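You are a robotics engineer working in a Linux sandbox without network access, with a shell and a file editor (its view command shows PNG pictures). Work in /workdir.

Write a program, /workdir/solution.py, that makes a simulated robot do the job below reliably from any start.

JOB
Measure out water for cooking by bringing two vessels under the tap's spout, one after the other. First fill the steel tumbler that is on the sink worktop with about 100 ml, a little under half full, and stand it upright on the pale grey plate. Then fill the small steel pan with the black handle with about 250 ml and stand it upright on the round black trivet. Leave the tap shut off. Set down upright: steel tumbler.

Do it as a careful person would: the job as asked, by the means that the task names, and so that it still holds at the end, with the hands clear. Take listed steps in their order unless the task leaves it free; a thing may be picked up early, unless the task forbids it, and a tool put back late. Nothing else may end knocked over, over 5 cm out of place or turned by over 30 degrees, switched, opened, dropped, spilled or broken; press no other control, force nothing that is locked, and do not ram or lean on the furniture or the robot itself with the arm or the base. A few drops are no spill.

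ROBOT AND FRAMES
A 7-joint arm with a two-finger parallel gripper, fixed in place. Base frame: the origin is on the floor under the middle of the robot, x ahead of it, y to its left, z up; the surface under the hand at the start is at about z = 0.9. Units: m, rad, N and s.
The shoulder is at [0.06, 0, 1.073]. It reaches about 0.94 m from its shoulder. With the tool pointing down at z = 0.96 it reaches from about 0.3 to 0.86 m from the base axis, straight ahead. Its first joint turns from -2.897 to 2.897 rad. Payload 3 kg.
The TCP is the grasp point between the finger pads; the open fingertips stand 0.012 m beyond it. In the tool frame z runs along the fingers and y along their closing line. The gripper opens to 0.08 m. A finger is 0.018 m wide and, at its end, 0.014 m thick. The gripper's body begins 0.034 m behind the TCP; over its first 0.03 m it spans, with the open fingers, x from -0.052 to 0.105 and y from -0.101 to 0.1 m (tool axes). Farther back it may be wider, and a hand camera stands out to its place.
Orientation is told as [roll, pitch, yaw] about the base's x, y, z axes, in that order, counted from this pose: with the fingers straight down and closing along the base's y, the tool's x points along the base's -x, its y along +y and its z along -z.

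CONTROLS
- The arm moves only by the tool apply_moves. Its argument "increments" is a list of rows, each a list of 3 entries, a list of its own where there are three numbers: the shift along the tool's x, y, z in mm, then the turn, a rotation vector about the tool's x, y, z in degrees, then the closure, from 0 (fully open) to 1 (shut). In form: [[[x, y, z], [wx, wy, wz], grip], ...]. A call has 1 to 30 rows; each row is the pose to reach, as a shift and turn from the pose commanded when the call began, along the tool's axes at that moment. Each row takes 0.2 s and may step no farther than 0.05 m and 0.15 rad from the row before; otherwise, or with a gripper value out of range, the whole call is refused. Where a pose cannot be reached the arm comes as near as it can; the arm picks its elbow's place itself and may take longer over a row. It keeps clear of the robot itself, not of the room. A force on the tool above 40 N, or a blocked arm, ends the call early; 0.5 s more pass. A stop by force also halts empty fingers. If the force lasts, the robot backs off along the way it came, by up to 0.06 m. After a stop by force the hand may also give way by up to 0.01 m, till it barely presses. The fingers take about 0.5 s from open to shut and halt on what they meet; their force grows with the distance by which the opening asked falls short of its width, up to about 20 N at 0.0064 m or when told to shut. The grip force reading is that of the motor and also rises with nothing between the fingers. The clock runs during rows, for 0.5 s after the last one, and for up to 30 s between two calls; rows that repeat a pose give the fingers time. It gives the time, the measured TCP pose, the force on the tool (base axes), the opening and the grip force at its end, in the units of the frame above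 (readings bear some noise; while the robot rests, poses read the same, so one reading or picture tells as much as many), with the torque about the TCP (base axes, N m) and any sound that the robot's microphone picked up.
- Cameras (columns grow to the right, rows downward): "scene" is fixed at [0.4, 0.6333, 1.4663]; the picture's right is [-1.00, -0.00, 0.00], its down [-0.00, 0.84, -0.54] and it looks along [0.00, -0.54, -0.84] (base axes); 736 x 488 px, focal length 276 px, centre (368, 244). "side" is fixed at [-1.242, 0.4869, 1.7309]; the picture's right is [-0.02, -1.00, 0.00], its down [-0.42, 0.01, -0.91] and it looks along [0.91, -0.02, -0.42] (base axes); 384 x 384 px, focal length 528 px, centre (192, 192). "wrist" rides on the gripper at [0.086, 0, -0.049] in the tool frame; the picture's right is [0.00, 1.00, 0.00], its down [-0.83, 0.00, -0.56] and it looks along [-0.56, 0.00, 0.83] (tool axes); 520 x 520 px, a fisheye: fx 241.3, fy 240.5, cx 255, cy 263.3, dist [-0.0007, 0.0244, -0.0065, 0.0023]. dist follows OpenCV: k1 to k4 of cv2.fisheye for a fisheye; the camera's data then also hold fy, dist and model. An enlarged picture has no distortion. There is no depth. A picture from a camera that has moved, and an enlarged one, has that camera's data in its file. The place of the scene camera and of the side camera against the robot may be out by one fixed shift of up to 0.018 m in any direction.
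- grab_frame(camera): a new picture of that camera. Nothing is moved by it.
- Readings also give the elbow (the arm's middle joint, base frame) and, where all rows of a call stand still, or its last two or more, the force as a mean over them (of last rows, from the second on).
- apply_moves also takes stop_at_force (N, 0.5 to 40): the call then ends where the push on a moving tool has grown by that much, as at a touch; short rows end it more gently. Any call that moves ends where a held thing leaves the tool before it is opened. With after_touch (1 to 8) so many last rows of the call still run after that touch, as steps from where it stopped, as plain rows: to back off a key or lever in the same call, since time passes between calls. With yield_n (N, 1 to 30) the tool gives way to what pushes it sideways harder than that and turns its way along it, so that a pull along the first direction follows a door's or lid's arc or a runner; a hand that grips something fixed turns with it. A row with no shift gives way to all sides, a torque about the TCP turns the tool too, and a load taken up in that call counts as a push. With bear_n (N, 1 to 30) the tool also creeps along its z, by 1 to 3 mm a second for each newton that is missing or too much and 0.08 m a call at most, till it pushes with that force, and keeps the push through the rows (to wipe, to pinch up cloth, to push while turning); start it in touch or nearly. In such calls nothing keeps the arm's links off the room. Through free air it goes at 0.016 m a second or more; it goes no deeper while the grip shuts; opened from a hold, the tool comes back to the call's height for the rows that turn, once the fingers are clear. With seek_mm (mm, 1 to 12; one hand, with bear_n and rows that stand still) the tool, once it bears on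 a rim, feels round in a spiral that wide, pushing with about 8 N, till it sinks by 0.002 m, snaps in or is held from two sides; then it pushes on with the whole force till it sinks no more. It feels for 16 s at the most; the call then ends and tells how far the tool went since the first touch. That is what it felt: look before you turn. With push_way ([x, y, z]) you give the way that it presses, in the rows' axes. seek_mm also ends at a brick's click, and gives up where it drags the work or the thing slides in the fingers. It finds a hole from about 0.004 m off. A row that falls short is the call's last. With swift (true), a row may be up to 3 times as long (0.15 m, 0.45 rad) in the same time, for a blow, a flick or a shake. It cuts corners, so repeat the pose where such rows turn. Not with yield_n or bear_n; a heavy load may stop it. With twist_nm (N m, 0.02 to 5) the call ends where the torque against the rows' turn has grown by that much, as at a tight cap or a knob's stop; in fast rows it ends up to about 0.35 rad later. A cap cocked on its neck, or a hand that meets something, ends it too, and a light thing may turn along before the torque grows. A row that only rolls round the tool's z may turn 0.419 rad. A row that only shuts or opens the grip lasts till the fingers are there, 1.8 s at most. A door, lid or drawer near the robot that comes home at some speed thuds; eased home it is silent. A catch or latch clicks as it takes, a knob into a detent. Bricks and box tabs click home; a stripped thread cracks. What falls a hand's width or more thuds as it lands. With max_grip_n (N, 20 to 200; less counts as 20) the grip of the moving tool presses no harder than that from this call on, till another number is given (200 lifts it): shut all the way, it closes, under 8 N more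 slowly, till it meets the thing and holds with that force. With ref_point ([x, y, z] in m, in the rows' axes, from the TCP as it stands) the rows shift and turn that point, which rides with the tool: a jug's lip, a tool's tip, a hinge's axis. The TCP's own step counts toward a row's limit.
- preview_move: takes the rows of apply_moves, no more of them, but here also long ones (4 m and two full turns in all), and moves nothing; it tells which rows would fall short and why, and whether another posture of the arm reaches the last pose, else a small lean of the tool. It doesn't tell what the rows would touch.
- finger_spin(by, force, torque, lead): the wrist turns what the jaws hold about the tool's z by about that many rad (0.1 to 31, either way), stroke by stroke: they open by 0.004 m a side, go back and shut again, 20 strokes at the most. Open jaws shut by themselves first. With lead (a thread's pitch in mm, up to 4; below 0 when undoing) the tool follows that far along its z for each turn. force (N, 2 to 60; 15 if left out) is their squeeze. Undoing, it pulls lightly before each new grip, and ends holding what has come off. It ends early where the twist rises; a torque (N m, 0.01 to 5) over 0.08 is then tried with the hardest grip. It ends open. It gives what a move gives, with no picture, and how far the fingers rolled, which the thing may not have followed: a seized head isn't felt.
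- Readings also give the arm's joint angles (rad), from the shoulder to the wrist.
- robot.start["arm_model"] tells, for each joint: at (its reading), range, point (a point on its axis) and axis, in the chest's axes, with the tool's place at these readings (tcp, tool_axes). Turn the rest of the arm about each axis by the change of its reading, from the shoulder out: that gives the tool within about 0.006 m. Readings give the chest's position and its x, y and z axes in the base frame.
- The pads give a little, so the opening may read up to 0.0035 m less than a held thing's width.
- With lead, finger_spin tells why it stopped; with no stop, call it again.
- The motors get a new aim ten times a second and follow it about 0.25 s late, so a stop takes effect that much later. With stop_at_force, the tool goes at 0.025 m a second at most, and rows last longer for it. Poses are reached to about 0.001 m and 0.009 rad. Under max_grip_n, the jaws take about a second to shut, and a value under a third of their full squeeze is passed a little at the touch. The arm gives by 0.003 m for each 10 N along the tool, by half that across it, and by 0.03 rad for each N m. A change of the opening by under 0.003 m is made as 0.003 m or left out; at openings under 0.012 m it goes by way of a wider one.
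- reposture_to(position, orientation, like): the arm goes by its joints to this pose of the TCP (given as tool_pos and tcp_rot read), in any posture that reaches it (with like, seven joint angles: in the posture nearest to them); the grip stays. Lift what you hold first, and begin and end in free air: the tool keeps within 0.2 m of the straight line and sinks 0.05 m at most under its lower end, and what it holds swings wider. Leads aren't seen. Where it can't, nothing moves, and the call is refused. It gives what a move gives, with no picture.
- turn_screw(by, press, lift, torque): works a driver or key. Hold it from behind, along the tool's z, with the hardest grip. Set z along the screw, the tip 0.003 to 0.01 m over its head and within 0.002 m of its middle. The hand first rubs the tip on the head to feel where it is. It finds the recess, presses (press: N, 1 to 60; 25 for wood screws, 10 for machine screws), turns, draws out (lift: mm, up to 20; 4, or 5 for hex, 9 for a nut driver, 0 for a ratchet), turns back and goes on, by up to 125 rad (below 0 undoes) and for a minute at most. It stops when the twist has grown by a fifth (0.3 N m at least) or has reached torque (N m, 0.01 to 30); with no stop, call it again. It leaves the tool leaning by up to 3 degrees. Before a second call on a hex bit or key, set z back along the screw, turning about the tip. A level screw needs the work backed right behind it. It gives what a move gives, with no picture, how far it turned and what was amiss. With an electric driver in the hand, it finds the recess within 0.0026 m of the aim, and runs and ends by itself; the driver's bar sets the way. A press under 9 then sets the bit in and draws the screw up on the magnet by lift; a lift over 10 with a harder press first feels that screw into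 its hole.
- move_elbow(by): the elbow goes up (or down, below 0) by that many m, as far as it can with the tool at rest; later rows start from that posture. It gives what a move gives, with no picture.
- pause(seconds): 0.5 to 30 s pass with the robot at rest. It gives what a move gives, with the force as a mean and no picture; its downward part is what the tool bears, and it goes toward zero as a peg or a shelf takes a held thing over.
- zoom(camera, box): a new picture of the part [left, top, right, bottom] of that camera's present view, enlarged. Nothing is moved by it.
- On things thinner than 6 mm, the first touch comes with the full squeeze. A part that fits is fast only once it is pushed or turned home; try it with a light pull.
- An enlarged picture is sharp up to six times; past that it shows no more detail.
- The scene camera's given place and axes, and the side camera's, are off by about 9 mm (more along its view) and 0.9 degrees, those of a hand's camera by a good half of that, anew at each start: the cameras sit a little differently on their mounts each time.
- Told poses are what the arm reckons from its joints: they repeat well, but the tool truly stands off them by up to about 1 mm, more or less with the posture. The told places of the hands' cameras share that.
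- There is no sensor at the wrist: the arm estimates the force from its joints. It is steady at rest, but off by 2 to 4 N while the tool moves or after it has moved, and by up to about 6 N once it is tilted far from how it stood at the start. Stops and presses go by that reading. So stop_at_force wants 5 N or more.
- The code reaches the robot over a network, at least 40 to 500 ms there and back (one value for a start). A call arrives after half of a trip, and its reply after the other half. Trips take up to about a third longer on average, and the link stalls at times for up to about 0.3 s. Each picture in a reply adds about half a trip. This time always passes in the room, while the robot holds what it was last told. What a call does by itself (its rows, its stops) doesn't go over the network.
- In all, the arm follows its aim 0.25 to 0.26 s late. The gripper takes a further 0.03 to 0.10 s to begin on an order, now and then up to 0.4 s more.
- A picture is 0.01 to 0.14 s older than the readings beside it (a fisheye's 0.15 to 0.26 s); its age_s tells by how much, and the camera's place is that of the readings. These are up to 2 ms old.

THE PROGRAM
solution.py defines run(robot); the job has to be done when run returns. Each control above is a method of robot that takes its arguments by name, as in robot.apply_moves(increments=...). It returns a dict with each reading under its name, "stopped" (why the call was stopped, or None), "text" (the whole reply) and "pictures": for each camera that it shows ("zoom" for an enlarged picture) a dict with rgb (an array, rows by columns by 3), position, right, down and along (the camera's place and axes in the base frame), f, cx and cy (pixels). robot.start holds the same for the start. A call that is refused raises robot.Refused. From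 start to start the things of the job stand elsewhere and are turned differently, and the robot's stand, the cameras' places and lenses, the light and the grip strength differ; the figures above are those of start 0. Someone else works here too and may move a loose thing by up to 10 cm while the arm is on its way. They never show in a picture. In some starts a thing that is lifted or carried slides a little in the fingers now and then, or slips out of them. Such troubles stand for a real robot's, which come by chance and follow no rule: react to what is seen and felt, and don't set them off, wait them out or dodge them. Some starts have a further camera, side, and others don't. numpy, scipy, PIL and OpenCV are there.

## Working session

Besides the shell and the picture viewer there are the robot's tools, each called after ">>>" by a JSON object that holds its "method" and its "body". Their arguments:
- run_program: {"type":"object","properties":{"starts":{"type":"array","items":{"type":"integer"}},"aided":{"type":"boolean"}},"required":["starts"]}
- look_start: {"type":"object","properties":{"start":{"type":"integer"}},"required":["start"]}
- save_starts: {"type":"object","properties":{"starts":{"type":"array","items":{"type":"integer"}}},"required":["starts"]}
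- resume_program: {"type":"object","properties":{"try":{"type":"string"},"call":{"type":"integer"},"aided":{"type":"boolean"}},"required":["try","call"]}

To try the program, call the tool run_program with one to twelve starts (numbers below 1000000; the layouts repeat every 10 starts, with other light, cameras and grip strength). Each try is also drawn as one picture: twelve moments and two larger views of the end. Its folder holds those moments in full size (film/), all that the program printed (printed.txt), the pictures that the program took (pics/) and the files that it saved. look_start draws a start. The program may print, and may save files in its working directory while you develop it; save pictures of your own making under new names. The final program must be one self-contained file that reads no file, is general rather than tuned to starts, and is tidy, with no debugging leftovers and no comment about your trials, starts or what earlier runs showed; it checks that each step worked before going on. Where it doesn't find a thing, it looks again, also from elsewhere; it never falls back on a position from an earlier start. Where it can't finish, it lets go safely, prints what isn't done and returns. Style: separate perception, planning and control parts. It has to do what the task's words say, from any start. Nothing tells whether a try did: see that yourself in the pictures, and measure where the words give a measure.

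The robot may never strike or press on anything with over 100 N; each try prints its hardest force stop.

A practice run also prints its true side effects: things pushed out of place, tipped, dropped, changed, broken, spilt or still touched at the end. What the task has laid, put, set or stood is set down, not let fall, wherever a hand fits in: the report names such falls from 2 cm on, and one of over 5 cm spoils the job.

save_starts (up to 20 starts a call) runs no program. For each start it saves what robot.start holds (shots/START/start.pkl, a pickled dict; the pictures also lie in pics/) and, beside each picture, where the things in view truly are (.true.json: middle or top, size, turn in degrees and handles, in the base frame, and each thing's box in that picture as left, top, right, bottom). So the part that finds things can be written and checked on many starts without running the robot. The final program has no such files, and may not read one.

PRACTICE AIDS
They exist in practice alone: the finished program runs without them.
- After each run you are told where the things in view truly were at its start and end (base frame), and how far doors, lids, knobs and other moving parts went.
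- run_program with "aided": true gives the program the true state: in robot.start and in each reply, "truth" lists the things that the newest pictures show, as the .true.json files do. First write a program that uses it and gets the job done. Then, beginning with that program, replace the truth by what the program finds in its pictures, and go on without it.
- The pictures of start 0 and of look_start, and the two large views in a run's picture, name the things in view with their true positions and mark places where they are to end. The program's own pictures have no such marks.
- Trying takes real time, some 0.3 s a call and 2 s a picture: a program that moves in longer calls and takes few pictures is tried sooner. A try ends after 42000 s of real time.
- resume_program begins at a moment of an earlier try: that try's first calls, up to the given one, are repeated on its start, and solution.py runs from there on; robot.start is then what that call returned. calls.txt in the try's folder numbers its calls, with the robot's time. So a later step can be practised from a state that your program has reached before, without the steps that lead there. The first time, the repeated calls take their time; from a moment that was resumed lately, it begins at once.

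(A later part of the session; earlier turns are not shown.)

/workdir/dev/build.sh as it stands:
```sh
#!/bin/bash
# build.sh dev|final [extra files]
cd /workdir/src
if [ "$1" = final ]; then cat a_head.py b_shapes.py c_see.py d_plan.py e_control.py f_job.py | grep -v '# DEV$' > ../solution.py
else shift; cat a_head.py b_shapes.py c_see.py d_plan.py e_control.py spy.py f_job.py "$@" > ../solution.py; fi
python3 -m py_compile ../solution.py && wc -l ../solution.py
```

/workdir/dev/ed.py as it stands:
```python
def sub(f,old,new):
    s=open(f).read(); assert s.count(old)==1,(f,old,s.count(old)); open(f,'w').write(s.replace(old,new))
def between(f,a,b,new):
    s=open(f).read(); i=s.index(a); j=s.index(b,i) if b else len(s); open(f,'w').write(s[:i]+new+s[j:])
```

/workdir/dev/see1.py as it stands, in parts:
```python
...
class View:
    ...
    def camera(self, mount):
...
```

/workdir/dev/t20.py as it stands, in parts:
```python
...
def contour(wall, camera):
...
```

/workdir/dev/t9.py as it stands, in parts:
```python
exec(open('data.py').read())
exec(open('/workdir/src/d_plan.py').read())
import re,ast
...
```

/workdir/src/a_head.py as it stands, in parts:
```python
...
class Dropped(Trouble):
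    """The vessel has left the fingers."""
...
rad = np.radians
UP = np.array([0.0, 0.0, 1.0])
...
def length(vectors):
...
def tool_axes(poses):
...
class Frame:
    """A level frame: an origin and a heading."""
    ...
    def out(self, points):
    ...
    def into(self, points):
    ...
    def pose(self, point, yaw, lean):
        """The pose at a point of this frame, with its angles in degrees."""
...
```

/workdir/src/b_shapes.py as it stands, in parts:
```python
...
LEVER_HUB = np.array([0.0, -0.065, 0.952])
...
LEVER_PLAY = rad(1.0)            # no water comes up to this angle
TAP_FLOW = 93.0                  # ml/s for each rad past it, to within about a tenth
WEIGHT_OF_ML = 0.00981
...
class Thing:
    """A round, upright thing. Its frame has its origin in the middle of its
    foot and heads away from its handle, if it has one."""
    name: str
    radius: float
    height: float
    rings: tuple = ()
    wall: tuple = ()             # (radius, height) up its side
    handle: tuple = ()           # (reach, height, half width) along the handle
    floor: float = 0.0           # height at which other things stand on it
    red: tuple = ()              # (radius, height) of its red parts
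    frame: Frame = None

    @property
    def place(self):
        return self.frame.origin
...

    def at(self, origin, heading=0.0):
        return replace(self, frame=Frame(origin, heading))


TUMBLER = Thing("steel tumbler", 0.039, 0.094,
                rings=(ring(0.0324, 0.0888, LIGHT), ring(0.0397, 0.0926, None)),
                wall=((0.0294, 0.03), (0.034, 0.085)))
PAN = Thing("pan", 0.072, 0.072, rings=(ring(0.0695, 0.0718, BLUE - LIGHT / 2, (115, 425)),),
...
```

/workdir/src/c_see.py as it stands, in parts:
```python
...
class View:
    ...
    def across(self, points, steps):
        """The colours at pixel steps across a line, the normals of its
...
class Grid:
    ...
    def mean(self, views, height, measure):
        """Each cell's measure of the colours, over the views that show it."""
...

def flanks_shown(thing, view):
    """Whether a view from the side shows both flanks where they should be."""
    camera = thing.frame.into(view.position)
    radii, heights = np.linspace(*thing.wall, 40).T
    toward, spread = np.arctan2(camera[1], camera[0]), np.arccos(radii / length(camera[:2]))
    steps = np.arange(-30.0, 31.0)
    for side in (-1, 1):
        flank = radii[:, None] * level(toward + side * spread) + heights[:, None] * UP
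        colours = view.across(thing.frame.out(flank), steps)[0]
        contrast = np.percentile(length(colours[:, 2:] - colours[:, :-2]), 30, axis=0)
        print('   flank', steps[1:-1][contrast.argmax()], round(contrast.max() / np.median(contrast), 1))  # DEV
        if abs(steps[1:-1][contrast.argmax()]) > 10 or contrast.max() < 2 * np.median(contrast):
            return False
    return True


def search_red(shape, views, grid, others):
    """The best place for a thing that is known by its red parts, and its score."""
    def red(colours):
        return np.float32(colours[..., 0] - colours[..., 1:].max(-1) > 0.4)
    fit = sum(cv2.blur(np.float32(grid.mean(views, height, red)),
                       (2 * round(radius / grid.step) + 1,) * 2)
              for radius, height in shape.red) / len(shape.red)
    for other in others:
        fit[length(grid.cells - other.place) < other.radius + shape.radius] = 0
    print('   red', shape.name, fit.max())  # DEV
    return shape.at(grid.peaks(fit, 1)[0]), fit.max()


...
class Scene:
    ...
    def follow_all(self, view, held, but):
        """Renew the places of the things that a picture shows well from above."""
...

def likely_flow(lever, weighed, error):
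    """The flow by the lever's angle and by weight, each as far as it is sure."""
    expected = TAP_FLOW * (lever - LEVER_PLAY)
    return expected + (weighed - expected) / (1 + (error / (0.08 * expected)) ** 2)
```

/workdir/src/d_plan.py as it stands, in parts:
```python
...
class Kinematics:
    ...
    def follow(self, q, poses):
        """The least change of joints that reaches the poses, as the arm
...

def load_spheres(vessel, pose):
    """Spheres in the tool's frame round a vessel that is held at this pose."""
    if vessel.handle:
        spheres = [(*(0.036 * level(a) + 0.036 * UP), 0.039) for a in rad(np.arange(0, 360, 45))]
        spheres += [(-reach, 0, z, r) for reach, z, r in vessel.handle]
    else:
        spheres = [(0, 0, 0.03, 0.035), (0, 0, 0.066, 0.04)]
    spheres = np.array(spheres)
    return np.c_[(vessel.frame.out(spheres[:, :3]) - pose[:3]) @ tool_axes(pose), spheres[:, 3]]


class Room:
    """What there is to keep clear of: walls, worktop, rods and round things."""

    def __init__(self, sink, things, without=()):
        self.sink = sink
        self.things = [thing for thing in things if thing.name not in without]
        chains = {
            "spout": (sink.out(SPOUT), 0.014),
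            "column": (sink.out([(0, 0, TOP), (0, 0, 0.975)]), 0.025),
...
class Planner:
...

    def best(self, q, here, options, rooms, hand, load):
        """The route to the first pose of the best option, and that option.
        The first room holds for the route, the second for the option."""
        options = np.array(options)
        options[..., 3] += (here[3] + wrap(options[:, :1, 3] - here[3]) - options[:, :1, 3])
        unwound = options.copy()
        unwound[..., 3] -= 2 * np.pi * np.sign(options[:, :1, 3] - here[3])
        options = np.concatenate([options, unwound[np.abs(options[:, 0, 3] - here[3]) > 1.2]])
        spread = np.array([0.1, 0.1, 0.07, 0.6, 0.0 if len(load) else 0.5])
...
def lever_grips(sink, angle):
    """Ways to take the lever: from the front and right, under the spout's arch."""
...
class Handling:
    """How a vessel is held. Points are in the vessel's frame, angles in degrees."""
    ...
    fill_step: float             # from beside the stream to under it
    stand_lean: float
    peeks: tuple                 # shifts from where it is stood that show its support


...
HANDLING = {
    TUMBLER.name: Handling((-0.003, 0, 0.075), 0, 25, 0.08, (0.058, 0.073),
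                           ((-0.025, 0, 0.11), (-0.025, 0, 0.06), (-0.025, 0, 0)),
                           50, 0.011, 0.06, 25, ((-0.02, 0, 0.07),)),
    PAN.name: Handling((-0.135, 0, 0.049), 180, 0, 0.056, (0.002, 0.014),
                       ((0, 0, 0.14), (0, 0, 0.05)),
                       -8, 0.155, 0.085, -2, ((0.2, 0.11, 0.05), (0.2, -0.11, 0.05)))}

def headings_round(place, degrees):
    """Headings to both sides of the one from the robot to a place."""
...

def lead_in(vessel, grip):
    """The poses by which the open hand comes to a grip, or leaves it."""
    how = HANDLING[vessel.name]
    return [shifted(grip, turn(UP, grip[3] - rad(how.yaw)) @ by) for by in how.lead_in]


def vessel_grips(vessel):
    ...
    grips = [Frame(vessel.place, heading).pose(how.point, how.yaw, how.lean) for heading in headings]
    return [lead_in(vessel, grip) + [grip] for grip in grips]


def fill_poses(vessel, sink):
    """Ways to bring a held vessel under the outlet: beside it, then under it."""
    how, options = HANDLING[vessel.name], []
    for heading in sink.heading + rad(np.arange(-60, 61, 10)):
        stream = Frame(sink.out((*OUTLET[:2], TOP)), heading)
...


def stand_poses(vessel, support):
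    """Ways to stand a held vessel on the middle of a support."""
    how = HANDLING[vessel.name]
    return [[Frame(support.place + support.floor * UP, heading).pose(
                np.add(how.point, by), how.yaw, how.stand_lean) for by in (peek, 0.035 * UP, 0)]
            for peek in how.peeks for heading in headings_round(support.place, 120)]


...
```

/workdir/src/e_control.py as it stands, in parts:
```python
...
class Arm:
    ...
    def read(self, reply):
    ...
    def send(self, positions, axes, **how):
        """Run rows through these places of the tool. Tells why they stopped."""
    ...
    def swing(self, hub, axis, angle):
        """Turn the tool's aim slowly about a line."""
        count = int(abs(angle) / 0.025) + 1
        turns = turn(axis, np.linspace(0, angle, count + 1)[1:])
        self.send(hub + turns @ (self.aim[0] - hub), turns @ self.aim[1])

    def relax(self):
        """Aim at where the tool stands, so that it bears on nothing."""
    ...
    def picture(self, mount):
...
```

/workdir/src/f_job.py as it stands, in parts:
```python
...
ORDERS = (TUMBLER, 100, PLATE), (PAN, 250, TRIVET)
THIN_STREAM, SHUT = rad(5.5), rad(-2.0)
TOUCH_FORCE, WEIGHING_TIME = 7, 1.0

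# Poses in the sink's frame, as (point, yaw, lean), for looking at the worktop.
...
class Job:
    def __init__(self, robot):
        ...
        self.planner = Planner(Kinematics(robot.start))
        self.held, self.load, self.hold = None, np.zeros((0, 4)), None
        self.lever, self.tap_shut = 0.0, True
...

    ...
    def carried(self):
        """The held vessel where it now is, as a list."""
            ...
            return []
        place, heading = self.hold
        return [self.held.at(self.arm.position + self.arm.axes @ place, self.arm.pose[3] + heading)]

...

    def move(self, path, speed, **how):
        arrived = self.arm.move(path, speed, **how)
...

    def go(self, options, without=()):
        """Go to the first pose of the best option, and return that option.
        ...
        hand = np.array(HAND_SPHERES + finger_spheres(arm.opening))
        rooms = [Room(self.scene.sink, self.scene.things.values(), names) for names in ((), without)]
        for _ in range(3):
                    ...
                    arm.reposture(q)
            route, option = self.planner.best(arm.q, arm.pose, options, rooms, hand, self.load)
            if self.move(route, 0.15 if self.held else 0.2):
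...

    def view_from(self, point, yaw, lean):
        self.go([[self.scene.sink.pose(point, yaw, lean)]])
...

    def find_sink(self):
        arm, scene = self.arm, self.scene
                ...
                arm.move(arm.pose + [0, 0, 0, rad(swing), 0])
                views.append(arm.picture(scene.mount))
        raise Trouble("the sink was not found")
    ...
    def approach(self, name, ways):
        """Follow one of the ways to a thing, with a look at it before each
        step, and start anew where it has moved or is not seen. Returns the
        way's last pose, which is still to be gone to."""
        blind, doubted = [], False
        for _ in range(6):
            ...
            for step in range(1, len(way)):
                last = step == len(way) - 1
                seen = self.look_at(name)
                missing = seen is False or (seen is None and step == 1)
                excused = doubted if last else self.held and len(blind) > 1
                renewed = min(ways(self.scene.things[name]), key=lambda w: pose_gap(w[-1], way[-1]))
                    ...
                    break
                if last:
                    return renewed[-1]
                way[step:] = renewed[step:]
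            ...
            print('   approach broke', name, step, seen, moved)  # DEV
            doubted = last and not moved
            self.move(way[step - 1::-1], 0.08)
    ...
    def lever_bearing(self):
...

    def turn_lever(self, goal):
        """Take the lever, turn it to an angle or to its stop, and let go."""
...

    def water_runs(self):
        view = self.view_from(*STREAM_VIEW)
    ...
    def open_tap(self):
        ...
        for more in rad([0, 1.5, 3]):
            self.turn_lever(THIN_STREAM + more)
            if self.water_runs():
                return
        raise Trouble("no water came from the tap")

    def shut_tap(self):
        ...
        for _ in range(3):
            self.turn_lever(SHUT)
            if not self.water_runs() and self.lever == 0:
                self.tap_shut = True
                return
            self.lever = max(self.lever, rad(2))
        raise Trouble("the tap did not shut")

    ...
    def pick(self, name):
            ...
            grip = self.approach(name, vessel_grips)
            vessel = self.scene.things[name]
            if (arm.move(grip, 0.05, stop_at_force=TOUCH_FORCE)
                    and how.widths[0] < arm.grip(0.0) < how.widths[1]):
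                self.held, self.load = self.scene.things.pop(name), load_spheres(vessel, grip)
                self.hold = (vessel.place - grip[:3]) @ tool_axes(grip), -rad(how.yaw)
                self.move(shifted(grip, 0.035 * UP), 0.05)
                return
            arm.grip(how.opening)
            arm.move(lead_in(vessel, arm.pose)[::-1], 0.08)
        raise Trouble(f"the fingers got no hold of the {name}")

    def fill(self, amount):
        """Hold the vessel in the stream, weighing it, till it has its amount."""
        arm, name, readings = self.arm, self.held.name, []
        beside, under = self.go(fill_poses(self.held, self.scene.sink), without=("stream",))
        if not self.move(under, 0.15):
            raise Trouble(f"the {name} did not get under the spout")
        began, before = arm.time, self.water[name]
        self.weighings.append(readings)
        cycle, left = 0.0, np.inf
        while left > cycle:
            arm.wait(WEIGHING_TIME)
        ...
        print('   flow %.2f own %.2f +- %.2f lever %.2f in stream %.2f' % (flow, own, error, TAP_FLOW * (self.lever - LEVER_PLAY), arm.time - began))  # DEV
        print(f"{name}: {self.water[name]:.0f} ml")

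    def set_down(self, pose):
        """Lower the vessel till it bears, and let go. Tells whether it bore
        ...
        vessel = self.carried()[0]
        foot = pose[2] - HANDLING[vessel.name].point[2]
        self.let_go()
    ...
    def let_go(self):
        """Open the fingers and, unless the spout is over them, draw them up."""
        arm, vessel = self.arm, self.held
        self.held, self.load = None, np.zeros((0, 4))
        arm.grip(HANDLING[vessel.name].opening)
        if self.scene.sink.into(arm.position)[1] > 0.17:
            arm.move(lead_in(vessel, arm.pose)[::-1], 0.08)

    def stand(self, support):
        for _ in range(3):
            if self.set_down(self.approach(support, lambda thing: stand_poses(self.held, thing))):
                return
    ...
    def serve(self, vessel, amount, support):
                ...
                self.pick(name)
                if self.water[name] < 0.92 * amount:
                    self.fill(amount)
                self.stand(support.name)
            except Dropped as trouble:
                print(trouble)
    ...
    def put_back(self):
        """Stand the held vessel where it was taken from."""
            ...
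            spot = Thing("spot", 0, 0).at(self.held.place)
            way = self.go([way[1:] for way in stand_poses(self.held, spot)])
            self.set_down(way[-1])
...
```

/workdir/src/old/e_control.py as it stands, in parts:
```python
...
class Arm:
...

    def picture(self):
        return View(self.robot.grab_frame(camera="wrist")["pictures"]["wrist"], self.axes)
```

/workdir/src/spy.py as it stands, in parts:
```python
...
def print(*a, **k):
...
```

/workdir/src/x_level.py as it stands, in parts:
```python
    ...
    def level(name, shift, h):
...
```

```bash
cd /workdir/src; mkdir -p old/v020; cp *.py old/v020/; cat > /tmp/e.py <<'EOF'
exec(open('../dev/ed.py').read())
# shapes
sub('b_shapes.py',"wall=((0.0294, 0.03), (0.034, 0.085)))","wall=((0.0269, 0.0), (0.034, 0.085)))")
sub('b_shapes.py',"wall: tuple = ()             # (radius, height) up its side","wall: tuple = ()             # (radius, height) at both ends of a straight side")
sub('b_shapes.py',"TAP_FLOW = 93.0                  # ml/s for each rad past it, to within about a tenth","TAP_FLOW = 88.0                  # ml/s for each rad past it")
sub('b_shapes.py','''    def at(self, origin, heading=0.0):''','''    def contour(self, camera):
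        """Its two flanks and its foot, as a camera at this point of its frame sees them."""
        (foot, _), (mouth, height) = self.wall
        toward = np.arctan2(camera[1], camera[0])
        spread = np.arccos(min((foot + (mouth - foot) * camera[2] / height) / length(camera[:2]), 1))
        radii, heights = np.linspace(*self.wall, 45).T[..., None]
        return ([radii * level(toward + side * spread) + heights * UP for side in (-1, 1)]
                + [foot * level(toward + spread * np.linspace(-1, 1, 45))])

    def at(self, origin, heading=0.0):''')
# perception
between('c_see.py','def flanks_shown','def search_red','''def flanks_shown(thing, view):
    """Whether a view from the side shows both flanks where they should be."""
    steps = np.arange(-30.0, 31.0)
    for flank in thing.contour(thing.frame.into(view.position))[:2]:
        colours = view.across(thing.frame.out(flank[15:]), steps)[0]
        contrast = np.percentile(length(colours[:, 2:] - colours[:, :-2]), 30, axis=0)
        print('   flank', steps[1:-1][contrast.argmax()], round(contrast.max() / np.median(contrast), 1))  # DEV
        if abs(steps[1:-1][contrast.argmax()]) > 10 or contrast.max() < 2 * np.median(contrast):
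            return False
    return True


def held_lean(vessel, point, tcp, view):
    """The hand's lean in degrees against a vessel that it holds at a point,
    from the vessel's contour; None if that is not made out."""
    def contrast(lean):
        axes = view.tool @ tool_axes([0, 0, 0, 0, rad(lean)]).T
        sides = [view.across(tcp + (line - point) @ axes.T, np.array([-1.5, 1.5]))[0]
                 for line in vessel.contour((view.position - tcp) @ axes + point)]
        return np.minimum(length(np.diff(sides, axis=2)) / 0.15, 1).mean()
    lean = max(range(-12, 31), key=contrast)
    print('   held lean', lean, round(float(contrast(lean)), 2))  # DEV
    return lean if contrast(lean) > 0.5 else None


''')
between('c_see.py','def likely_flow',None,'''def likely_flow(lever, weighed, error):
    """The flow by the lever's angle and by weight, each as far as it is sure.
    The arm's scale of force is less sure than the tap's setting."""
    expected = TAP_FLOW * (lever - LEVER_PLAY)
    doubt = np.hypot(error, 0.08 * expected)
    flow = expected + (weighed - expected) / (1 + (doubt / (0.05 * expected)) ** 2)
    return np.clip(flow, weighed - 2.5 * doubt, weighed + 2.5 * doubt)
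''')
# planning
between('d_plan.py','def load_spheres','class Room','''def load_spheres(vessel, how):
    """Spheres in the tool's frame round a vessel that is held in this way."""
    if vessel.handle:
        spheres = [(*(0.036 * level(a) + 0.036 * UP), 0.039) for a in rad(np.arange(0, 360, 45))]
        spheres += [(-reach, 0, z, r) for reach, z, r in vessel.handle]
    else:
        spheres = [(0, 0, 0.032, 0.035), (0, 0, 0.066, 0.04)]
    spheres = np.array(spheres)
    return np.c_[how.in_tool(spheres[:, :3]), spheres[:, 3]]


''')
sub('d_plan.py','''    stand_lean: float
    peeks: tuple                 # shifts from where it is stood that show its support
''','''    sag: float                   # of the filled vessel in the fingers
    peeks: tuple                 # shifts from where it is stood that show its support

    def in_tool(self, points):
        """Points of the held vessel in the tool's frame."""
        return np.subtract(points, self.point) @ tool_axes([0, 0, 0, rad(self.yaw), rad(self.lean)])
''')
sub('d_plan.py',"50, 0.011, 0.06, 25, (","50, 0.011, 0.06, 0, (")
sub('d_plan.py',"-8, 0.155, 0.085, -2, (","-8, 0.155, 0.085, 2, (")
sub('d_plan.py','''def fill_poses(vessel, sink):
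    """Ways to bring a held vessel under the outlet: beside it, then under it."""
    how, options = HANDLING[vessel.name], []
''','''def fill_poses(how, sink):
    """Ways to bring a held vessel under the outlet: beside it, then under it."""
    options = []
''')
sub('d_plan.py','''def stand_poses(vessel, support):
    """Ways to stand a held vessel on the middle of a support."""
    how = HANDLING[vessel.name]
    return [[Frame(support.place + support.floor * UP, heading).pose(
                np.add(how.point, by), how.yaw, how.stand_lean) for by in (peek, 0.035 * UP, 0)]
            for peek in how.peeks for heading in headings_round(support.place, 120)]
''','''def stand_poses(how, support):
    """Ways to stand a held vessel on the middle of a support."""
    frames = [Frame(support.place + support.floor * UP, heading)
              for heading in headings_round(support.place, 120)]
    return [[frame.pose(np.add(how.point, by), how.yaw, how.lean - how.sag)
             for by in (peek, 0.035 * UP, 0)] for peek in how.peeks for frame in frames]
''')
# control
sub('e_control.py','''        """Turn the tool's aim slowly about a line."""''','''        """Turn the tool's aim slowly about a line, unless that takes much force."""''')
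sub('e_control.py',"self.send(hub + turns @ (self.aim[0] - hub), turns @ self.aim[1])","self.send(hub + turns @ (self.aim[0] - hub), turns @ self.aim[1], stop_at_force=30)")
# job
f='f_job.py'
sub(f,"THIN_STREAM, SHUT = rad(5.5), rad(-2.0)\nTOUCH_FORCE, WEIGHING_TIME = 7, 1.0\n",
"THIN_STREAM, NUDGE = rad(5.7), rad(1.5)\nTOUCH_FORCE, WEIGHING_TIME = 7, 1.0\nMOST_TILT = 40                   # degrees, of a vessel under the tap\n")
sub(f,"self.held, self.load, self.hold = None, np.zeros((0, 4)), None","self.held, self.how = None, None")
between(f,'        place, heading = self.hold','    def move(self','''        foot = self.arm.position + self.arm.axes @ self.how.in_tool(0)
        return [self.held.at(foot, self.arm.pose[3] - rad(self.how.yaw))]

    def check_hold(self):
        if self.held and (self.arm.lost_hold or self.arm.opening < 0.6 * self.how.widths[0]):
            raise Dropped(f"the {self.held.name} slipped from the fingers")

''')
sub(f,"        rooms = [Room(","        load = load_spheres(self.held, self.how) if self.held else np.zeros((0, 4))\n        rooms = [Room(")
sub(f,"rooms, hand, self.load)","rooms, hand, load)")
between(f,'    def view_from','    def find_sink','''    def picture(self):
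        """A picture, which also tells if a held tumbler has turned in the fingers."""
        view = self.arm.picture(self.scene.mount)
        if self.held and self.held.wall:
            lean = held_lean(self.held, np.array(self.how.point), self.arm.position, view)
            if lean is not None and abs(lean - self.how.lean) > 5:
                self.how = replace(self.how, lean=lean)
        return view

    def view_from(self, point, yaw, lean):
        self.go([[self.scene.sink.pose(point, yaw, lean)]])
        return self.picture()

    def look_at(self, name):
        """Take a picture and renew the scene. Tells whether the thing was
        seen (None if its place is out of sight)."""
        view, thing = self.picture(), self.scene.things[name]
        if thing.wall and view.position[2] < thing.place[2] + thing.height:
            return flanks_shown(thing, view)
        self.scene.follow_all(view, self.carried(), but=name)
        return self.scene.follow(name, view, self.carried())

''')
sub(f,"views.append(arm.picture(scene.mount))","views.append(self.picture())")
sub(f,'''        step, and start anew where it has moved or is not seen. Returns the
        way's last pose, which is still to be gone to."""
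        blind, doubted = [], False''','''        step, and start anew where it has moved or is not seen. A close look
        may fail once the look from farther off has borne the place out again.
        Returns the way's last pose, which is still to be gone to."""
        blind, doubted = [], set()''')
sub(f,'''                last = step == len(way) - 1
''','')
sub(f,"excused = doubted if last else self.held and len(blind) > 1","excused = step in doubted if step > 1 else self.held and len(blind) > 1")
sub(f,"                if last:\n","                if step == len(way) - 1:\n")
sub(f,"doubted = last and not moved","doubted = set() if moved else doubted | {step}")
between(f,'    def turn_lever','    def water_runs','''    def swing_lever(self, angle):
        """Turn the held lever by an angle. Tells how far it followed."""
        sink, before = self.scene.sink, self.lever_bearing()
        self.arm.swing(sink.out(LEVER_HUB), -sink.axes[:, 1], angle)
        followed = self.lever_bearing() - before
        self.lever += followed
        print('   lever is %.2f after %.2f' % (np.degrees(self.lever), np.degrees(followed)))  # DEV
        return followed

    def seat_lever(self):
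        """Ease the held lever home till it gives no more. Tells whether it is there."""
        self.arm.relax()
        self.swing_lever(-self.lever - NUDGE)
        if not any(self.swing_lever(-NUDGE) > -NUDGE / 3 for _ in range(6)):
            return False
        self.arm.relax()
        self.lever = 0.0
        return True

    def turn_lever(self, goal):
        """Take the lever, set it to an angle from its stop, and let go.
        Tells whether that was done."""
        arm = self.arm
        arm.grip(0.04)
        hover, grip = self.go(lever_grips(self.scene.sink, self.lever), without=("lever", "hub"))
        seated = (arm.move(grip, 0.05, stop_at_force=10) and 0.008 < arm.grip(0.0) < 0.016
                  and self.seat_lever())
        for _ in range(3):
            if seated and self.lever < goal - rad(0.8):
                self.swing_lever(goal - self.lever)
        arm.relax()
        arm.grip(0.04)
        arm.move(hover, 0.1)
        return seated

''')
sub(f,'''            self.turn_lever(THIN_STREAM + more)
            if self.water_runs():
                return
''','''            if self.turn_lever(THIN_STREAM + more) and self.water_runs():
                return
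''')
sub(f,'''            self.turn_lever(SHUT)
            if not self.water_runs() and self.lever == 0:
                self.tap_shut = True
                return
            self.lever = max(self.lever, rad(2))
''','''            if self.turn_lever(0.0) and not self.water_runs():
                self.tap_shut = True
                return
''')
sub(f,'''                self.held, self.load = self.scene.things.pop(name), load_spheres(vessel, grip)
                self.hold = (vessel.place - grip[:3]) @ tool_axes(grip), -rad(how.yaw)
''','''                self.held, self.how = self.scene.things.pop(name), how
''')
sub(f,'''            vessel = self.scene.things[name]
            if (arm.move(grip''','''            if (arm.move(grip''')
sub(f,"            arm.move(lead_in(vessel, arm.pose)[::-1], 0.08)\n        raise","            arm.move(lead_in(how, arm.pose)[::-1], 0.08)\n        raise")
sub(f,'''        """Hold the vessel in the stream, weighing it, till it has its amount."""
        arm, name, readings = self.arm, self.held.name, []
        beside, under = self.go(fill_poses(self.held, self.scene.sink), without=("stream",))
''','''        """Hold the vessel in the stream, weighing it, till it has its amount.
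        Tells whether it sat well enough in the fingers for that."""
        arm, name, readings = self.arm, self.held.name, []
        beside, under = self.go(fill_poses(self.how, self.scene.sink), without=("stream",))
        if self.held.wall:
            self.picture()
        if self.how.fill_lean - self.how.lean > MOST_TILT:
            return False
''')
sub(f,'''        print(f"{name}: {self.water[name]:.0f} ml")
''','''        print(f"{name}: {self.water[name]:.0f} ml")
        return True
''')
sub(f,"foot = pose[2] - HANDLING[vessel.name].point[2]","foot = pose[2] - self.how.point[2]")
sub(f,'''        arm, vessel = self.arm, self.held
        self.held, self.load = None, np.zeros((0, 4))
        arm.grip(HANDLING[vessel.name].opening)
        if self.scene.sink.into(arm.position)[1] > 0.17:
            arm.move(lead_in(vessel, arm.pose)[::-1], 0.08)
''','''        arm, self.held = self.arm, None
        arm.grip(self.how.opening)
        if self.scene.sink.into(arm.position)[1] > 0.17:
            arm.move(lead_in(self.how, arm.pose)[::-1], 0.08)
''')
sub(f,"lambda thing: stand_poses(self.held, thing)","lambda thing: stand_poses(self.how, thing)")
sub(f,'''                if self.water[name] < 0.92 * amount:
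                    self.fill(amount)
                self.stand(support.name)
''','''                if self.water[name] > 0.92 * amount or self.fill(amount):
                    self.stand(support.name)
                else:
                    self.put_back()
''')
sub(f,"stand_poses(self.held, spot)","stand_poses(self.how, spot)")
sub('d_plan.py','''def lead_in(vessel, grip):
    """The poses by which the open hand comes to a grip, or leaves it."""
    how = HANDLING[vessel.name]
''','''def lead_in(how, grip):
    """The poses by which the open hand comes to a grip, or leaves it."""
''')
sub('d_plan.py',"[lead_in(vessel, grip) + [grip]","[lead_in(how, grip) + [grip]")
EOF
python3 /tmp/e.py; sed -n '/The vessels/,$p' f_job.py; cat stub.py | head -60; cat ../dev/stubjob.py ../dev/fk.sh
```

```text
    # The vessels

    def pick(self, name):
        arm, how = self.arm, HANDLING[name]
        for _ in range(3):
            arm.grip(how.opening)
            grip = self.approach(name, vessel_grips)
            if (arm.move(grip, 0.05, stop_at_force=TOUCH_FORCE)
                    and how.widths[0] < arm.grip(0.0) < how.widths[1]):
                self.held, self.how = self.scene.things.pop(name), how
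                self.move(shifted(grip, 0.035 * UP), 0.05)
                return
            arm.grip(how.opening)
            arm.move(lead_in(how, arm.pose)[::-1], 0.08)
        raise Trouble(f"the fingers got no hold of the {name}")

    def fill(self, amount):
        """Hold the vessel in the stream, weighing it, till it has its amount.
        Tells whether it sat well enough in the fingers for that."""
        arm, name, readings = self.arm, self.held.name, []
        beside, under = self.go(fill_poses(self.how, self.scene.sink), without=("stream",))
        if self.held.wall:
            self.picture()
        if self.how.fill_lean - self.how.lean > MOST_TILT:
            return False
        if not self.move(under, 0.15):
            raise Trouble(f"the {name} did not get under the spout")
        began, before = arm.time, self.water[name]
        self.weighings.append(readings)
        cycle, left = 0.0, np.inf
        while left > cycle:
            arm.wait(WEIGHING_TIME)
            self.check_hold()
            readings.append((arm.time, *arm.force))
            flow = likely_flow(self.lever, *weighed_flow(self.weighings))
            own, error = weighed_flow([readings])
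            if len(readings) > 5 and own + 3 * error < 0.4 * TAP_FLOW * (self.lever - LEVER_PLAY):
                self.move(beside, 0.15)
                raise Trouble(f"no water runs into the {name}")
            cycle = (arm.time - began) / len(readings)
            way_out = cycle - WEIGHING_TIME + 1.0
            left = (amount - before) / flow - (arm.time - began) - way_out
        time.sleep(max(left, 0))
        self.move(beside, 0.15)
        self.water[name] = before + flow * (arm.time - began)
        print('   flow %.2f own %.2f +- %.2f lever %.2f in stream %.2f' % (flow, own, error, TAP_FLOW * (self.lever - LEVER_PLAY), arm.time - began))  # DEV
        print(f"{name}: {self.water[name]:.0f} ml")
        return True

    def set_down(self, pose):
        """Lower the vessel till it bears, and let go. Tells whether it bore
        at the height that was expected."""
        bears = not self.move(shifted(pose, -0.012 * UP), 0.02, stop_at_force=TOUCH_FORCE)
        if not bears or self.arm.position[2] - pose[2] > 0.022:
            self.move(shifted(pose, 0.04 * UP), 0.05)
            return False
        vessel = self.carried()[0]
        foot = pose[2] - self.how.point[2]
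        self.let_go()
        self.scene.things[vessel.name] = vessel.at((*vessel.place[:2], foot), vessel.frame.heading)
        return True

    def let_go(self):
        """Open the fingers and, unless the spout is over them, draw them up."""
        arm, self.held = self.arm, None
        arm.grip(self.how.opening)
        if self.scene.sink.into(arm.position)[1] > 0.17:
            arm.move(lead_in(self.how, arm.pose)[::-1], 0.08)

    def stand(self, support):
        for _ in range(3):
            if self.set_down(self.approach(support, lambda thing: stand_poses(self.how, thing))):
                return
        raise Trouble(f"the {self.held.name} did not come to stand on the {support}")

    def serve(self, vessel, amount, support):
        """Fill a vessel, unless it is filled, and stand it on its support."""
        name = vessel.name
        for _ in range(4):
            try:
                self.pick(name)
                if self.water[name] > 0.92 * amount or self.fill(amount):
                    self.stand(support.name)
                else:
                    self.put_back()
            except Dropped as trouble:
                print(trouble)
                self.let_go()
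            if name not in self.scene.things or not self.look_at(name):
                self.find([vessel])
            if self.water[name] > 0 and self.scene.stands_on(name, support.name):
                self.done.add(name)
                return
        raise Trouble(f"the {name} does not stand on the {support.name}")

    # The whole

    def check_all(self):
        """Look at the finished work, and put right what is not in its place."""
        for vessel, amount, support in ORDERS:
            view = self.view_from(*OVERVIEW)
            self.find([shape for shape in (support, vessel)
                       if self.scene.follow(shape.name, view) is False])
            if not self.scene.stands_on(vessel.name, support.name):
                self.done.discard(vessel.name)
                self.serve(vessel, amount, support)

    def do(self):
        self.find_sink()
        self.survey()
        self.open_tap()
        for order in ORDERS:
            self.serve(*order)
        self.shut_tap()
        self.check_all()

    def put_back(self):
        """Stand the held vessel where it was taken from."""
        if self.held:
            spot = Thing("spot", 0, 0).at(self.held.place)
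            way = self.go([way[1:] for way in stand_poses(self.how, spot)])
            self.set_down(way[-1])

    def give_up(self):
        """Leave things safe, as far as that can be done."""
        for step in (self.put_back, self.shut_tap):
            try:
                if self.held or not self.tap_shut:
                    step()
            except (Trouble, self.robot.Refused) as trouble:
                print(trouble)
        for vessel, amount, support in ORDERS:
            if vessel.name not in self.done:
                print(f"Not done: {amount} ml in the {vessel.name}, stood on the {support.name}")
        if not self.tap_shut:
            print("Not done: the tap is not shut")


def run(robot):
    robot = Spy(robot)  # DEV
    job = Job(robot)
    try:
        job.do()
        print("Done: both vessels are filled and stand in their places, and the tap is shut")
    except (Trouble, robot.Refused) as trouble:
        print("Stopped:", trouble)
        job.give_up()

TRUE_NAMES = {"steel tumbler": "steel tumbler", "pan": "milk pan", "plate": "side plate", "trivet": "trivet"}


def true_thing(truth, shape):
    t = truth[TRUE_NAMES[shape.name]]
    c = np.array(t["centre"])
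    heading = 0.0
    if shape.handle:
        heading = rad(t["yaw"]) + np.pi
        c = np.array(t["handles"][0]) + 0.16 * level(heading)
    return replace(shape, frame=Frame(c[0], c[1], heading), foot=t["foot_top_z"][0])


def true_sink(truth):
    t = truth.get("tap spout")
    d = np.subtract(t["pivot"], t["handles"][0])
    return Frame(t["pivot"][0], t["pivot"][1], round(np.arctan2(d[1], d[0]) / rad(45)) * rad(45))


SURVEY = [((-0.36, 0.25, 1.22), 90, 0), ((-0.38, 0.42, 1.2), 0, 0), ((-0.36, 0.28, 1.22), -80, 0), ((-0.35, 0.15, 1.17), -35, 5)]


class Job:
    def __init__(self, robot):
        self.robot = robot
        self.arm = Arm(robot)
        self.planner = Planner(Kinematics(robot.start))
        self.things, self.load = {}, np.zeros((0, 4))
        self.sink = spot_sink([View(robot.start["pictures"]["wrist"], self.arm.axes)])[0]
        self.lever = 0.0
        self.clutter()

    def clutter(self):
        for name, (u, v), r, h in (("bottle", (0, 0.4), 0.04, 0.225), ("mixer", (-0.11, 0.89), 0.11, 0.39), ("sponge", (0, 0.29), 0.05, 0.035)):
            self.things[name] = Thing(name, r, h, frame=Frame(*self.sink.out((u, v, 0))[:2], 0))

    def go(self, options, without=(), speed=0.2):
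        hand = np.array(HAND_SPHERES + finger_spheres(self.arm.opening))
        for _ in range(3):
            rooms = [Room(self.sink, self.things.values(), names) for names in ((), without)]
            if abs(self.arm.q[2]) > 0.2 and not len(self.load):
                kin = self.planner.kinematics
                q = kin.upright(self.arm.q, self.arm.pose)
                centres, radii = kin.spheres(np.linspace(self.arm.q, q, 6), hand)
                gap = (rooms[0].distances(centres) - radii).min()
                print('   upright', np.round(q, 2), 'gap %.3f dev %.3f' % (gap, length(kin.forward(np.linspace(self.arm.q, q, 6))[0] - self.arm.position).max()))
                if gap > 0.025:
                    self.arm.reposture(q)
            route, option = self.planner.best(self.arm.q, self.arm.pose, options, rooms, hand, self.load)
            if self.arm.move(route, speed):
                return option
        raise Trouble("the arm was held up on its way")

    def look(self, tag):
        self.robot.tag = tag
        print(tag)
        view = self.arm.picture()
        for shape in (TUMBLER, PAN, PLATE, TRIVET):
            if TRUE_NAMES[shape.name] in self.robot.truth and shape.name != getattr(self, 'held', None):

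TRUE_NAMES = {"steel tumbler": "steel tumbler", "pan": "milk pan", "plate": "side plate", "trivet": "trivet"}


def true_thing(truth, shape):
    t = truth[TRUE_NAMES[shape.name]]
    c = np.array(t["centre"])
    heading = 0.0
    if shape.handle:
        heading = rad(t["yaw"]) + np.pi
        c = np.array(t["handles"][0]) + 0.16 * level(heading)
    return replace(shape, frame=Frame(c[0], c[1], heading), foot=t["foot_top_z"][0])


def true_sink(truth):
    t = truth.get("tap spout")
    d = np.subtract(t["pivot"], t["handles"][0])
    return Frame(t["pivot"][0], t["pivot"][1], round(np.arctan2(d[1], d[0]) / rad(45)) * rad(45))


SURVEY = [((-0.36, 0.25, 1.22), 90, 0), ((-0.38, 0.42, 1.2), 0, 0), ((-0.36, 0.28, 1.22), -80, 0), ((-0.35, 0.15, 1.17), -35, 5)]


class Job:
    def __init__(self, robot):
        self.robot = robot
        self.arm = Arm(robot)
        self.planner = Planner(Kinematics(robot.start))
        self.things, self.load = {}, np.zeros((0, 4))
        self.sink = spot_sink([View(robot.start["pictures"]["wrist"], self.arm.axes)])[0]
        self.lever = 0.0
        self.clutter()

    def clutter(self):
        for name, (u, v), r, h in (("bottle", (0, 0.4), 0.04, 0.225), ("mixer", (-0.11, 0.89), 0.11, 0.39), ("sponge", (0, 0.29), 0.05, 0.035)):
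            self.things[name] = Thing(name, r, h, frame=Frame(*self.sink.out((u, v, 0))[:2], 0))

    def go(self, options, without=(), speed=0.2):
        hand = np.array(HAND_SPHERES + finger_spheres(self.arm.opening))
        for _ in range(3):
            rooms = [Room(self.sink, self.things.values(), names) for names in ((), without)]
            if abs(self.arm.q[2]) > 0.2 and not len(self.load):
                kin = self.planner.kinematics
                q = kin.upright(self.arm.q, self.arm.pose)
                centres, radii = kin.spheres(np.linspace(self.arm.q, q, 6), hand)
                gap = (rooms[0].distances(centres) - radii).min()
                print('   upright', np.round(q, 2), 'gap %.3f dev %.3f' % (gap, length(kin.forward(np.linspace(self.arm.q, q, 6))[0] - self.arm.position).max()))
                if gap > 0.025:
                    self.arm.reposture(q)
            route, option = self.planner.best(self.arm.q, self.arm.pose, options, rooms, hand, self.load)
            if self.arm.move(route, speed):
                return option
        raise Trouble("the arm was held up on its way")

    def look(self, tag):
        self.robot.tag = tag
        print(tag)
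        view = self.arm.picture()
        for shape in (TUMBLER, PAN, PLATE, TRIVET):
            if TRUE_NAMES[shape.name] in self.robot.truth and shape.name != getattr(self, 'held', None):
                self.things[shape.name] = true_thing(self.robot.truth, shape)
        return view

    def zoom(self, view, point, half, tag):
        self.robot.tag = tag
        x, y = np.clip(view.project(point)[0], half, 519 - half).astype(int).tolist()
        self.robot.zoom(camera="wrist", box=[x - half, y - half, x + half, y + half])

    def survey(self):
        for i, spec in enumerate(SURVEY):
            self.go([[self.sink.pose(*spec)]])
            view = self.look('survey%d' % i)
        self.sink = true_sink(self.robot.truth)
        self.clutter()
        self.look_at_stream('dry')

    def look_at_stream(self, tag):
        self.go([[self.sink.pose(*SURVEY[-1])]])
        view = self.look('stream_' + tag)
        for _ in range(2 if tag == 'wet' else 1):
            self.zoom(view, self.sink.out(OUTLET - 0.18 * UP), 70, 'zstream_' + tag)

    def lever_angle(self):
        u, _, z = self.sink.into(self.arm.position) - LEVER_HUB
        return np.arctan2(-u, z)

    def turn_lever(self, goal):
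        arm = self.arm
        arm.grip(0.04)
        hover, grip = self.go(lever_grips(self.sink, self.lever), without=("lever", "hub"))
        self.look('lever')
        arm.move(grip, 0.05, stop_at_force=10)
        self.look('levergrip')
        arm.grip(0.0)
        hub, axis = self.sink.out(LEVER_HUB), -self.sink.axes[:, 1]
        zero = self.lever_angle() - self.lever
        asked = self.lever
        for _ in range(5):
            miss = goal - self.lever
            if abs(miss) < rad(0.4) or abs(asked - self.lever) > rad(5.5):
                break
            arm.swing(hub, axis, miss)
            asked += miss
            self.lever = self.lever_angle() - zero
            print('lever asked %.1f is %.1f' % (np.degrees(asked), np.degrees(self.lever)))
        arm.swing(hub, axis, (self.lever - asked) * 0.7)
        arm.grip(0.04)
        arm.relax()
        arm.move(shifted(arm.pose, hover[:3] - grip[:3]), 0.1)
        self.look('leverafter')

    def pick(self, name):
        arm = self.arm
        arm.grip(0.056 if name == "pan" else 0.08)
        for _ in range(3):
            before = self.things[name].place
            option = self.go(vessel_grips(self.things[name]), without=(name,))
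            self.look('hover_' + name)
            if length(self.things[name].place - before) < 0.003:
                break
        arm.move(option[1], 0.1)
        self.look('near_' + name)
        arm.move(option[2], 0.05, stop_at_force=10)
        arm.grip(0.0)
        self.look('gripped_' + name)
        vessel = self.things.pop(name)
        self.held = name
        self.load = load_spheres(vessel, arm.pose)
        arm.move(shifted(arm.pose, 0.04 * UP), 0.05)
        self.look('lifted_' + name)
        return vessel

    def fill(self, vessel, amount):
        arm = self.arm
        beside, under = self.go(fill_poses(self.sink, vessel), without=("stream",), speed=0.15)
        self.look('beside_' + vessel.name)
        arm.move(under, 0.15)
        began, samples = arm.time - 0.55, []
        while True:
            arm.wait(0.5)
            samples.append((arm.time, -arm.force[2]))
            if len(samples) < 4:
                continue
            t, f = np.array(samples).T
            flow = np.polyfit(t, f, 1)[0] / 0.00981
            trip = np.median(np.diff(t)) - 1.0
            left = amount / max(flow, 0.1) - (arm.time - began) - trip - 0.65
            if left < trip + 1.0 or arm.time - began > 90:
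                break
        print('flow %.2f left %.2f' % (flow, left))
        _time.sleep(min(max(left, 0), 3))
        arm.move(beside, 0.15)
        print('in stream %.2f' % (arm.time - 0.55 - began))
        self.look('filled_' + vessel.name)

    def stand(self, vessel, support):
        arm = self.arm
        for _ in range(3):
            before = self.things[support].place
            hover, pose = self.go(stand_poses(vessel, self.things[support]), without=(support,), speed=0.15)
            self.robot.tag = 'scene_over_' + support
            self.robot.grab_frame(camera='scene')
            self.look('over_' + support)
            if length(self.things[support].place - before) < 0.003:
                break
        arm.move(shifted(pose, 0.02 * UP), 0.08)
        arm.move(shifted(pose, -0.015 * UP), 0.02, stop_at_force=7)
        arm.grip(0.056 if vessel.handle else 0.08)
        self.load, self.held = np.zeros((0, 4)), None
        back = shifted(arm.pose, 0.03 * UP if vessel.handle else -0.025 * level(arm.pose[3]))
        arm.move([back, shifted(back, 0.1 * UP)], 0.1)
        self.look('stood_' + vessel.name)
        c = self.things[vessel.name].place
        self.go([[np.r_[c + 0.18 * UP + 0.075 * level(yaw), yaw, 0]] for yaw in rad(np.arange(0, 360, 30))])
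        view = self.look('level_' + vessel.name)
        self.zoom(view, c + 0.06 * UP, 110 if vessel.handle else 80, 'zlevel_' + vessel.name)


python3 /workdir/dev/fake.py "$@" | grep -v '^  #' | grep -E -A1 'plan|====|TROUBLE' | grep -v '^--' | paste -s | sed 's/   plan/\nplan/g; s/=====/\n=====/g'
```

```bash
cd /workdir/src; cat > x_askew.py <<'EOF'


_pick = Job.pick


def pick(self, name):
    base = HANDLING[name]
    if name == TUMBLER.name and not hasattr(self, 'skewed'):
        self.skewed = 5 if abs(self.scene.sink.heading) < 0.3 else 13
        print('   SKEW', self.skewed)
        HANDLING[name] = replace(base, lean=self.skewed)
        look = self.look_at
        self.look_at = lambda n: look(n) or (True if self.arm.position[2] < 1.0 else False)
        _pick(self, name)
        del self.look_at
        HANDLING[name] = self.how = base
    else:
        _pick(self, name)


Job.pick = pick
EOF
../dev/build.sh dev x_level.py x_askew.py
```

```text
1390 ../solution.py
```

>>> {"method": "run_program", "body": {"starts": [46,43,16,17], "aided": true}}

```text
start 46: the program ran to its end; ended at 350 s after 147 calls; force stops 0; side effects: none; picture: runs/022_start46/film.png
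truly, at the start (base frame, m): steel tumbler middle [0.481, 0.621, 0.947], turned 46.0 degrees; side plate middle [0.291, 0.719, 0.911], turned 145.0 degrees; milk pan middle [0.305, 0.437, 0.949], turned -135.0 degrees; trivet middle [0.069, 0.554, 0.909], turned -48.0 degrees
truly, at the end (base frame, m): steel tumbler middle [0.29, 0.72, 0.952], turned 29.0 degrees; side plate middle [0.291, 0.719, 0.911], turned 145.0 degrees; milk pan middle [-0.001, 0.532, 0.967], turned -156.0 degrees; trivet middle [0.069, 0.554, 0.909], turned -48.0 degrees; washing-up liquid middle [0.516, 0.742, 1.012], turned -45.0 degrees; dish-wash bar middle [0.378, 0.887, 0.915], turned -37.0 degrees; steel soap dish middle [0.378, 0.887, 0.907], turned -45.0 degrees; sponge middle [0.59, 0.662, 0.918]; plug middle [0.673, 0.574, 0.916], turned -45.0 degrees
truly, parts that move: tap spout turns from 0 (shut) to 60 (open) degrees: 0 at the start, 0 to 0 on the way, 0 at the end; tap lever turns from 0 (shut) to 40 (open) degrees: 0 at the start, 0 to 6.7 on the way, 0 at the end; mixer speed dial turns from 0 (shut) to 120 (open) degrees: 0 at the start, 0 to 0 on the way, 0 at the end; crockery unit drawer slides from 0 (shut) to 475 (open) mm: 0 at the start, 0 to 0 on the way, 0 at the end
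steel tumbler: 100 ml
pan: 251 ml
level pictures failed no clear way for the arm
Done: both vessels are filled and stand in their places, and the tap is shut

start 43: the program ran to its end; ended at 382 s after 170 calls; force stops 0; side effects: none; picture: runs/022_start43/film.png
truly, at the start (base frame, m): steel tumbler middle [0.653, 0.079, 0.947], turned -28.0 degrees; side plate middle [0.6, 0.28, 0.911], turned -90.0 degrees; milk pan middle [0.425, 0.093, 0.949], turned 180.0 degrees; trivet middle [0.386, 0.377, 0.909], turned -2.0 degrees
truly, at the end (base frame, m): steel tumbler middle [0.599, 0.276, 0.952], turned 69.0 degrees; side plate middle [0.6, 0.28, 0.911], turned -90.0 degrees; milk pan middle [0.328, 0.426, 0.967], turned 145.0 degrees; trivet middle [0.386, 0.377, 0.909], turned -2.0 degrees; tongs middle [0.128, 0.691, 0.915], turned 70.0 degrees; mixer speed dial middle [0.597, 0.63, 0.985], turned to 0.0 degrees (shut 0.0, open 120.0); ladle middle [0.285, 0.68, 0.944], turned 82.0 degrees; mixer jar middle [0.69, 0.605, 1.153], turned -90.0 degrees; mixer drive middle [0.69, 0.63, 1.046], turned to 0.0 degrees (shut 0.0, open 180.0)
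truly, parts that move: tap spout turns from 0 (shut) to 60 (open) degrees: 0 at the start, 0 to 0 on the way, 0 at the end; tap lever turns from 0 (shut) to 40 (open) degrees: 0 at the start, 0 to 6.3 on the way, 0 at the end; mixer speed dial turns from 0 (shut) to 120 (open) degrees: 0 at the start, 0 to 0 on the way, 0 at the end; mixer drive turns from 0 (shut) to 180 (open) degrees: 0 at the start, 0 to 0 on the way, 0 at the end; crockery unit drawer slides from 0 (shut) to 475 (open) mm: 0 at the start, 0 to 0 on the way, 0 at the end
steel tumbler: 101 ml
pan: 250 ml
Done: both vessels are filled and stand in their places, and the tap is shut

start 16: the program ran to its end; ended at 279 s after 142 calls; force stops 0; side effects: none; picture: runs/022_start16/film.png
truly, at the start (base frame, m): steel tumbler middle [0.481, 0.621, 0.947], turned 46.0 degrees; side plate middle [0.29, 0.719, 0.911], turned 145.0 degrees; milk pan middle [0.305, 0.438, 0.949], turned -135.0 degrees; trivet middle [0.069, 0.554, 0.909], turned -48.0 degrees
truly, at the end (base frame, m): steel tumbler middle [0.291, 0.718, 0.952], turned 81.0 degrees; side plate middle [0.29, 0.719, 0.911], turned 145.0 degrees; milk pan middle [-0.001, 0.532, 0.967], turned -156.0 degrees; trivet middle [0.069, 0.554, 0.909], turned -48.0 degrees; washing-up liquid middle [0.516, 0.743, 1.012], turned -45.0 degrees; dish-wash bar middle [0.378, 0.888, 0.915], turned -37.0 degrees; steel soap dish middle [0.378, 0.888, 0.907], turned -45.0 degrees; sponge middle [0.59, 0.662, 0.918]; plug middle [0.673, 0.574, 0.916], turned -45.0 degrees
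truly, parts that move: tap spout turns from 0 (shut) to 60 (open) degrees: 0 at the start, 0 to 0 on the way, 0 at the end; tap lever turns from 0 (shut) to 40 (open) degrees: 0 at the start, 0 to 5.1 on the way, -0 at the end; mixer speed dial turns from 0 (shut) to 120 (open) degrees: 0 at the start, 0 to 0 on the way, 0 at the end; crockery unit drawer slides from 0 (shut) to 475 (open) mm: 0 at the start, 0 to 0 on the way, 0 at the end
steel tumbler: 100 ml
pan: 251 ml
level pictures failed no clear way for the arm
Done: both vessels are filled and stand in their places, and the tap is shut

start 17: the program ran to its end; ended at 315 s after 157 calls; force stops 0; side effects: none; picture: runs/022_start17/film.png
truly, at the start (base frame, m): steel tumbler middle [0.694, 0.105, 0.947], turned 179.0 degrees; side plate middle [0.578, 0.341, 0.911], turned -65.0 degrees; milk pan middle [0.49, 0.086, 0.949], turned 5.0 degrees; trivet middle [0.336, 0.377, 0.909], turned 2.0 degrees; tap spout middle [0.71, -0.239, 1.172], turned to 0.0 degrees (shut 0.0, open 60.0); tap lever middle [0.788, -0.298, 0.972], turned to 0.0 degrees (shut 0.0, open 40.0)
truly, at the end (base frame, m): steel tumbler middle [0.581, 0.338, 0.952], turned -70.0 degrees; side plate middle [0.578, 0.341, 0.911], turned -65.0 degrees; milk pan middle [0.384, 0.315, 0.967], turned -52.0 degrees; trivet middle [0.336, 0.377, 0.909], turned 2.0 degrees; tongs middle [0.128, 0.691, 0.915], turned 70.0 degrees; ladle middle [0.285, 0.68, 0.944], turned 82.0 degrees; mixer speed dial middle [0.597, 0.63, 0.985], turned to 0.0 degrees (shut 0.0, open 120.0)
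truly, parts that move: tap spout turns from 0 (shut) to 60 (open) degrees: 0 at the start, 0 to 0 on the way, 0 at the end; tap lever turns from 0 (shut) to 40 (open) degrees: 0 at the start, 0 to 6.4 on the way, -0 at the end; mixer speed dial turns from 0 (shut) to 120 (open) degrees: 0 at the start, 0 to 0 on the way, 0 at the end
steel tumbler: 100 ml
pan: 250 ml
Done: both vessels are filled and stand in their places, and the tap is shut
```

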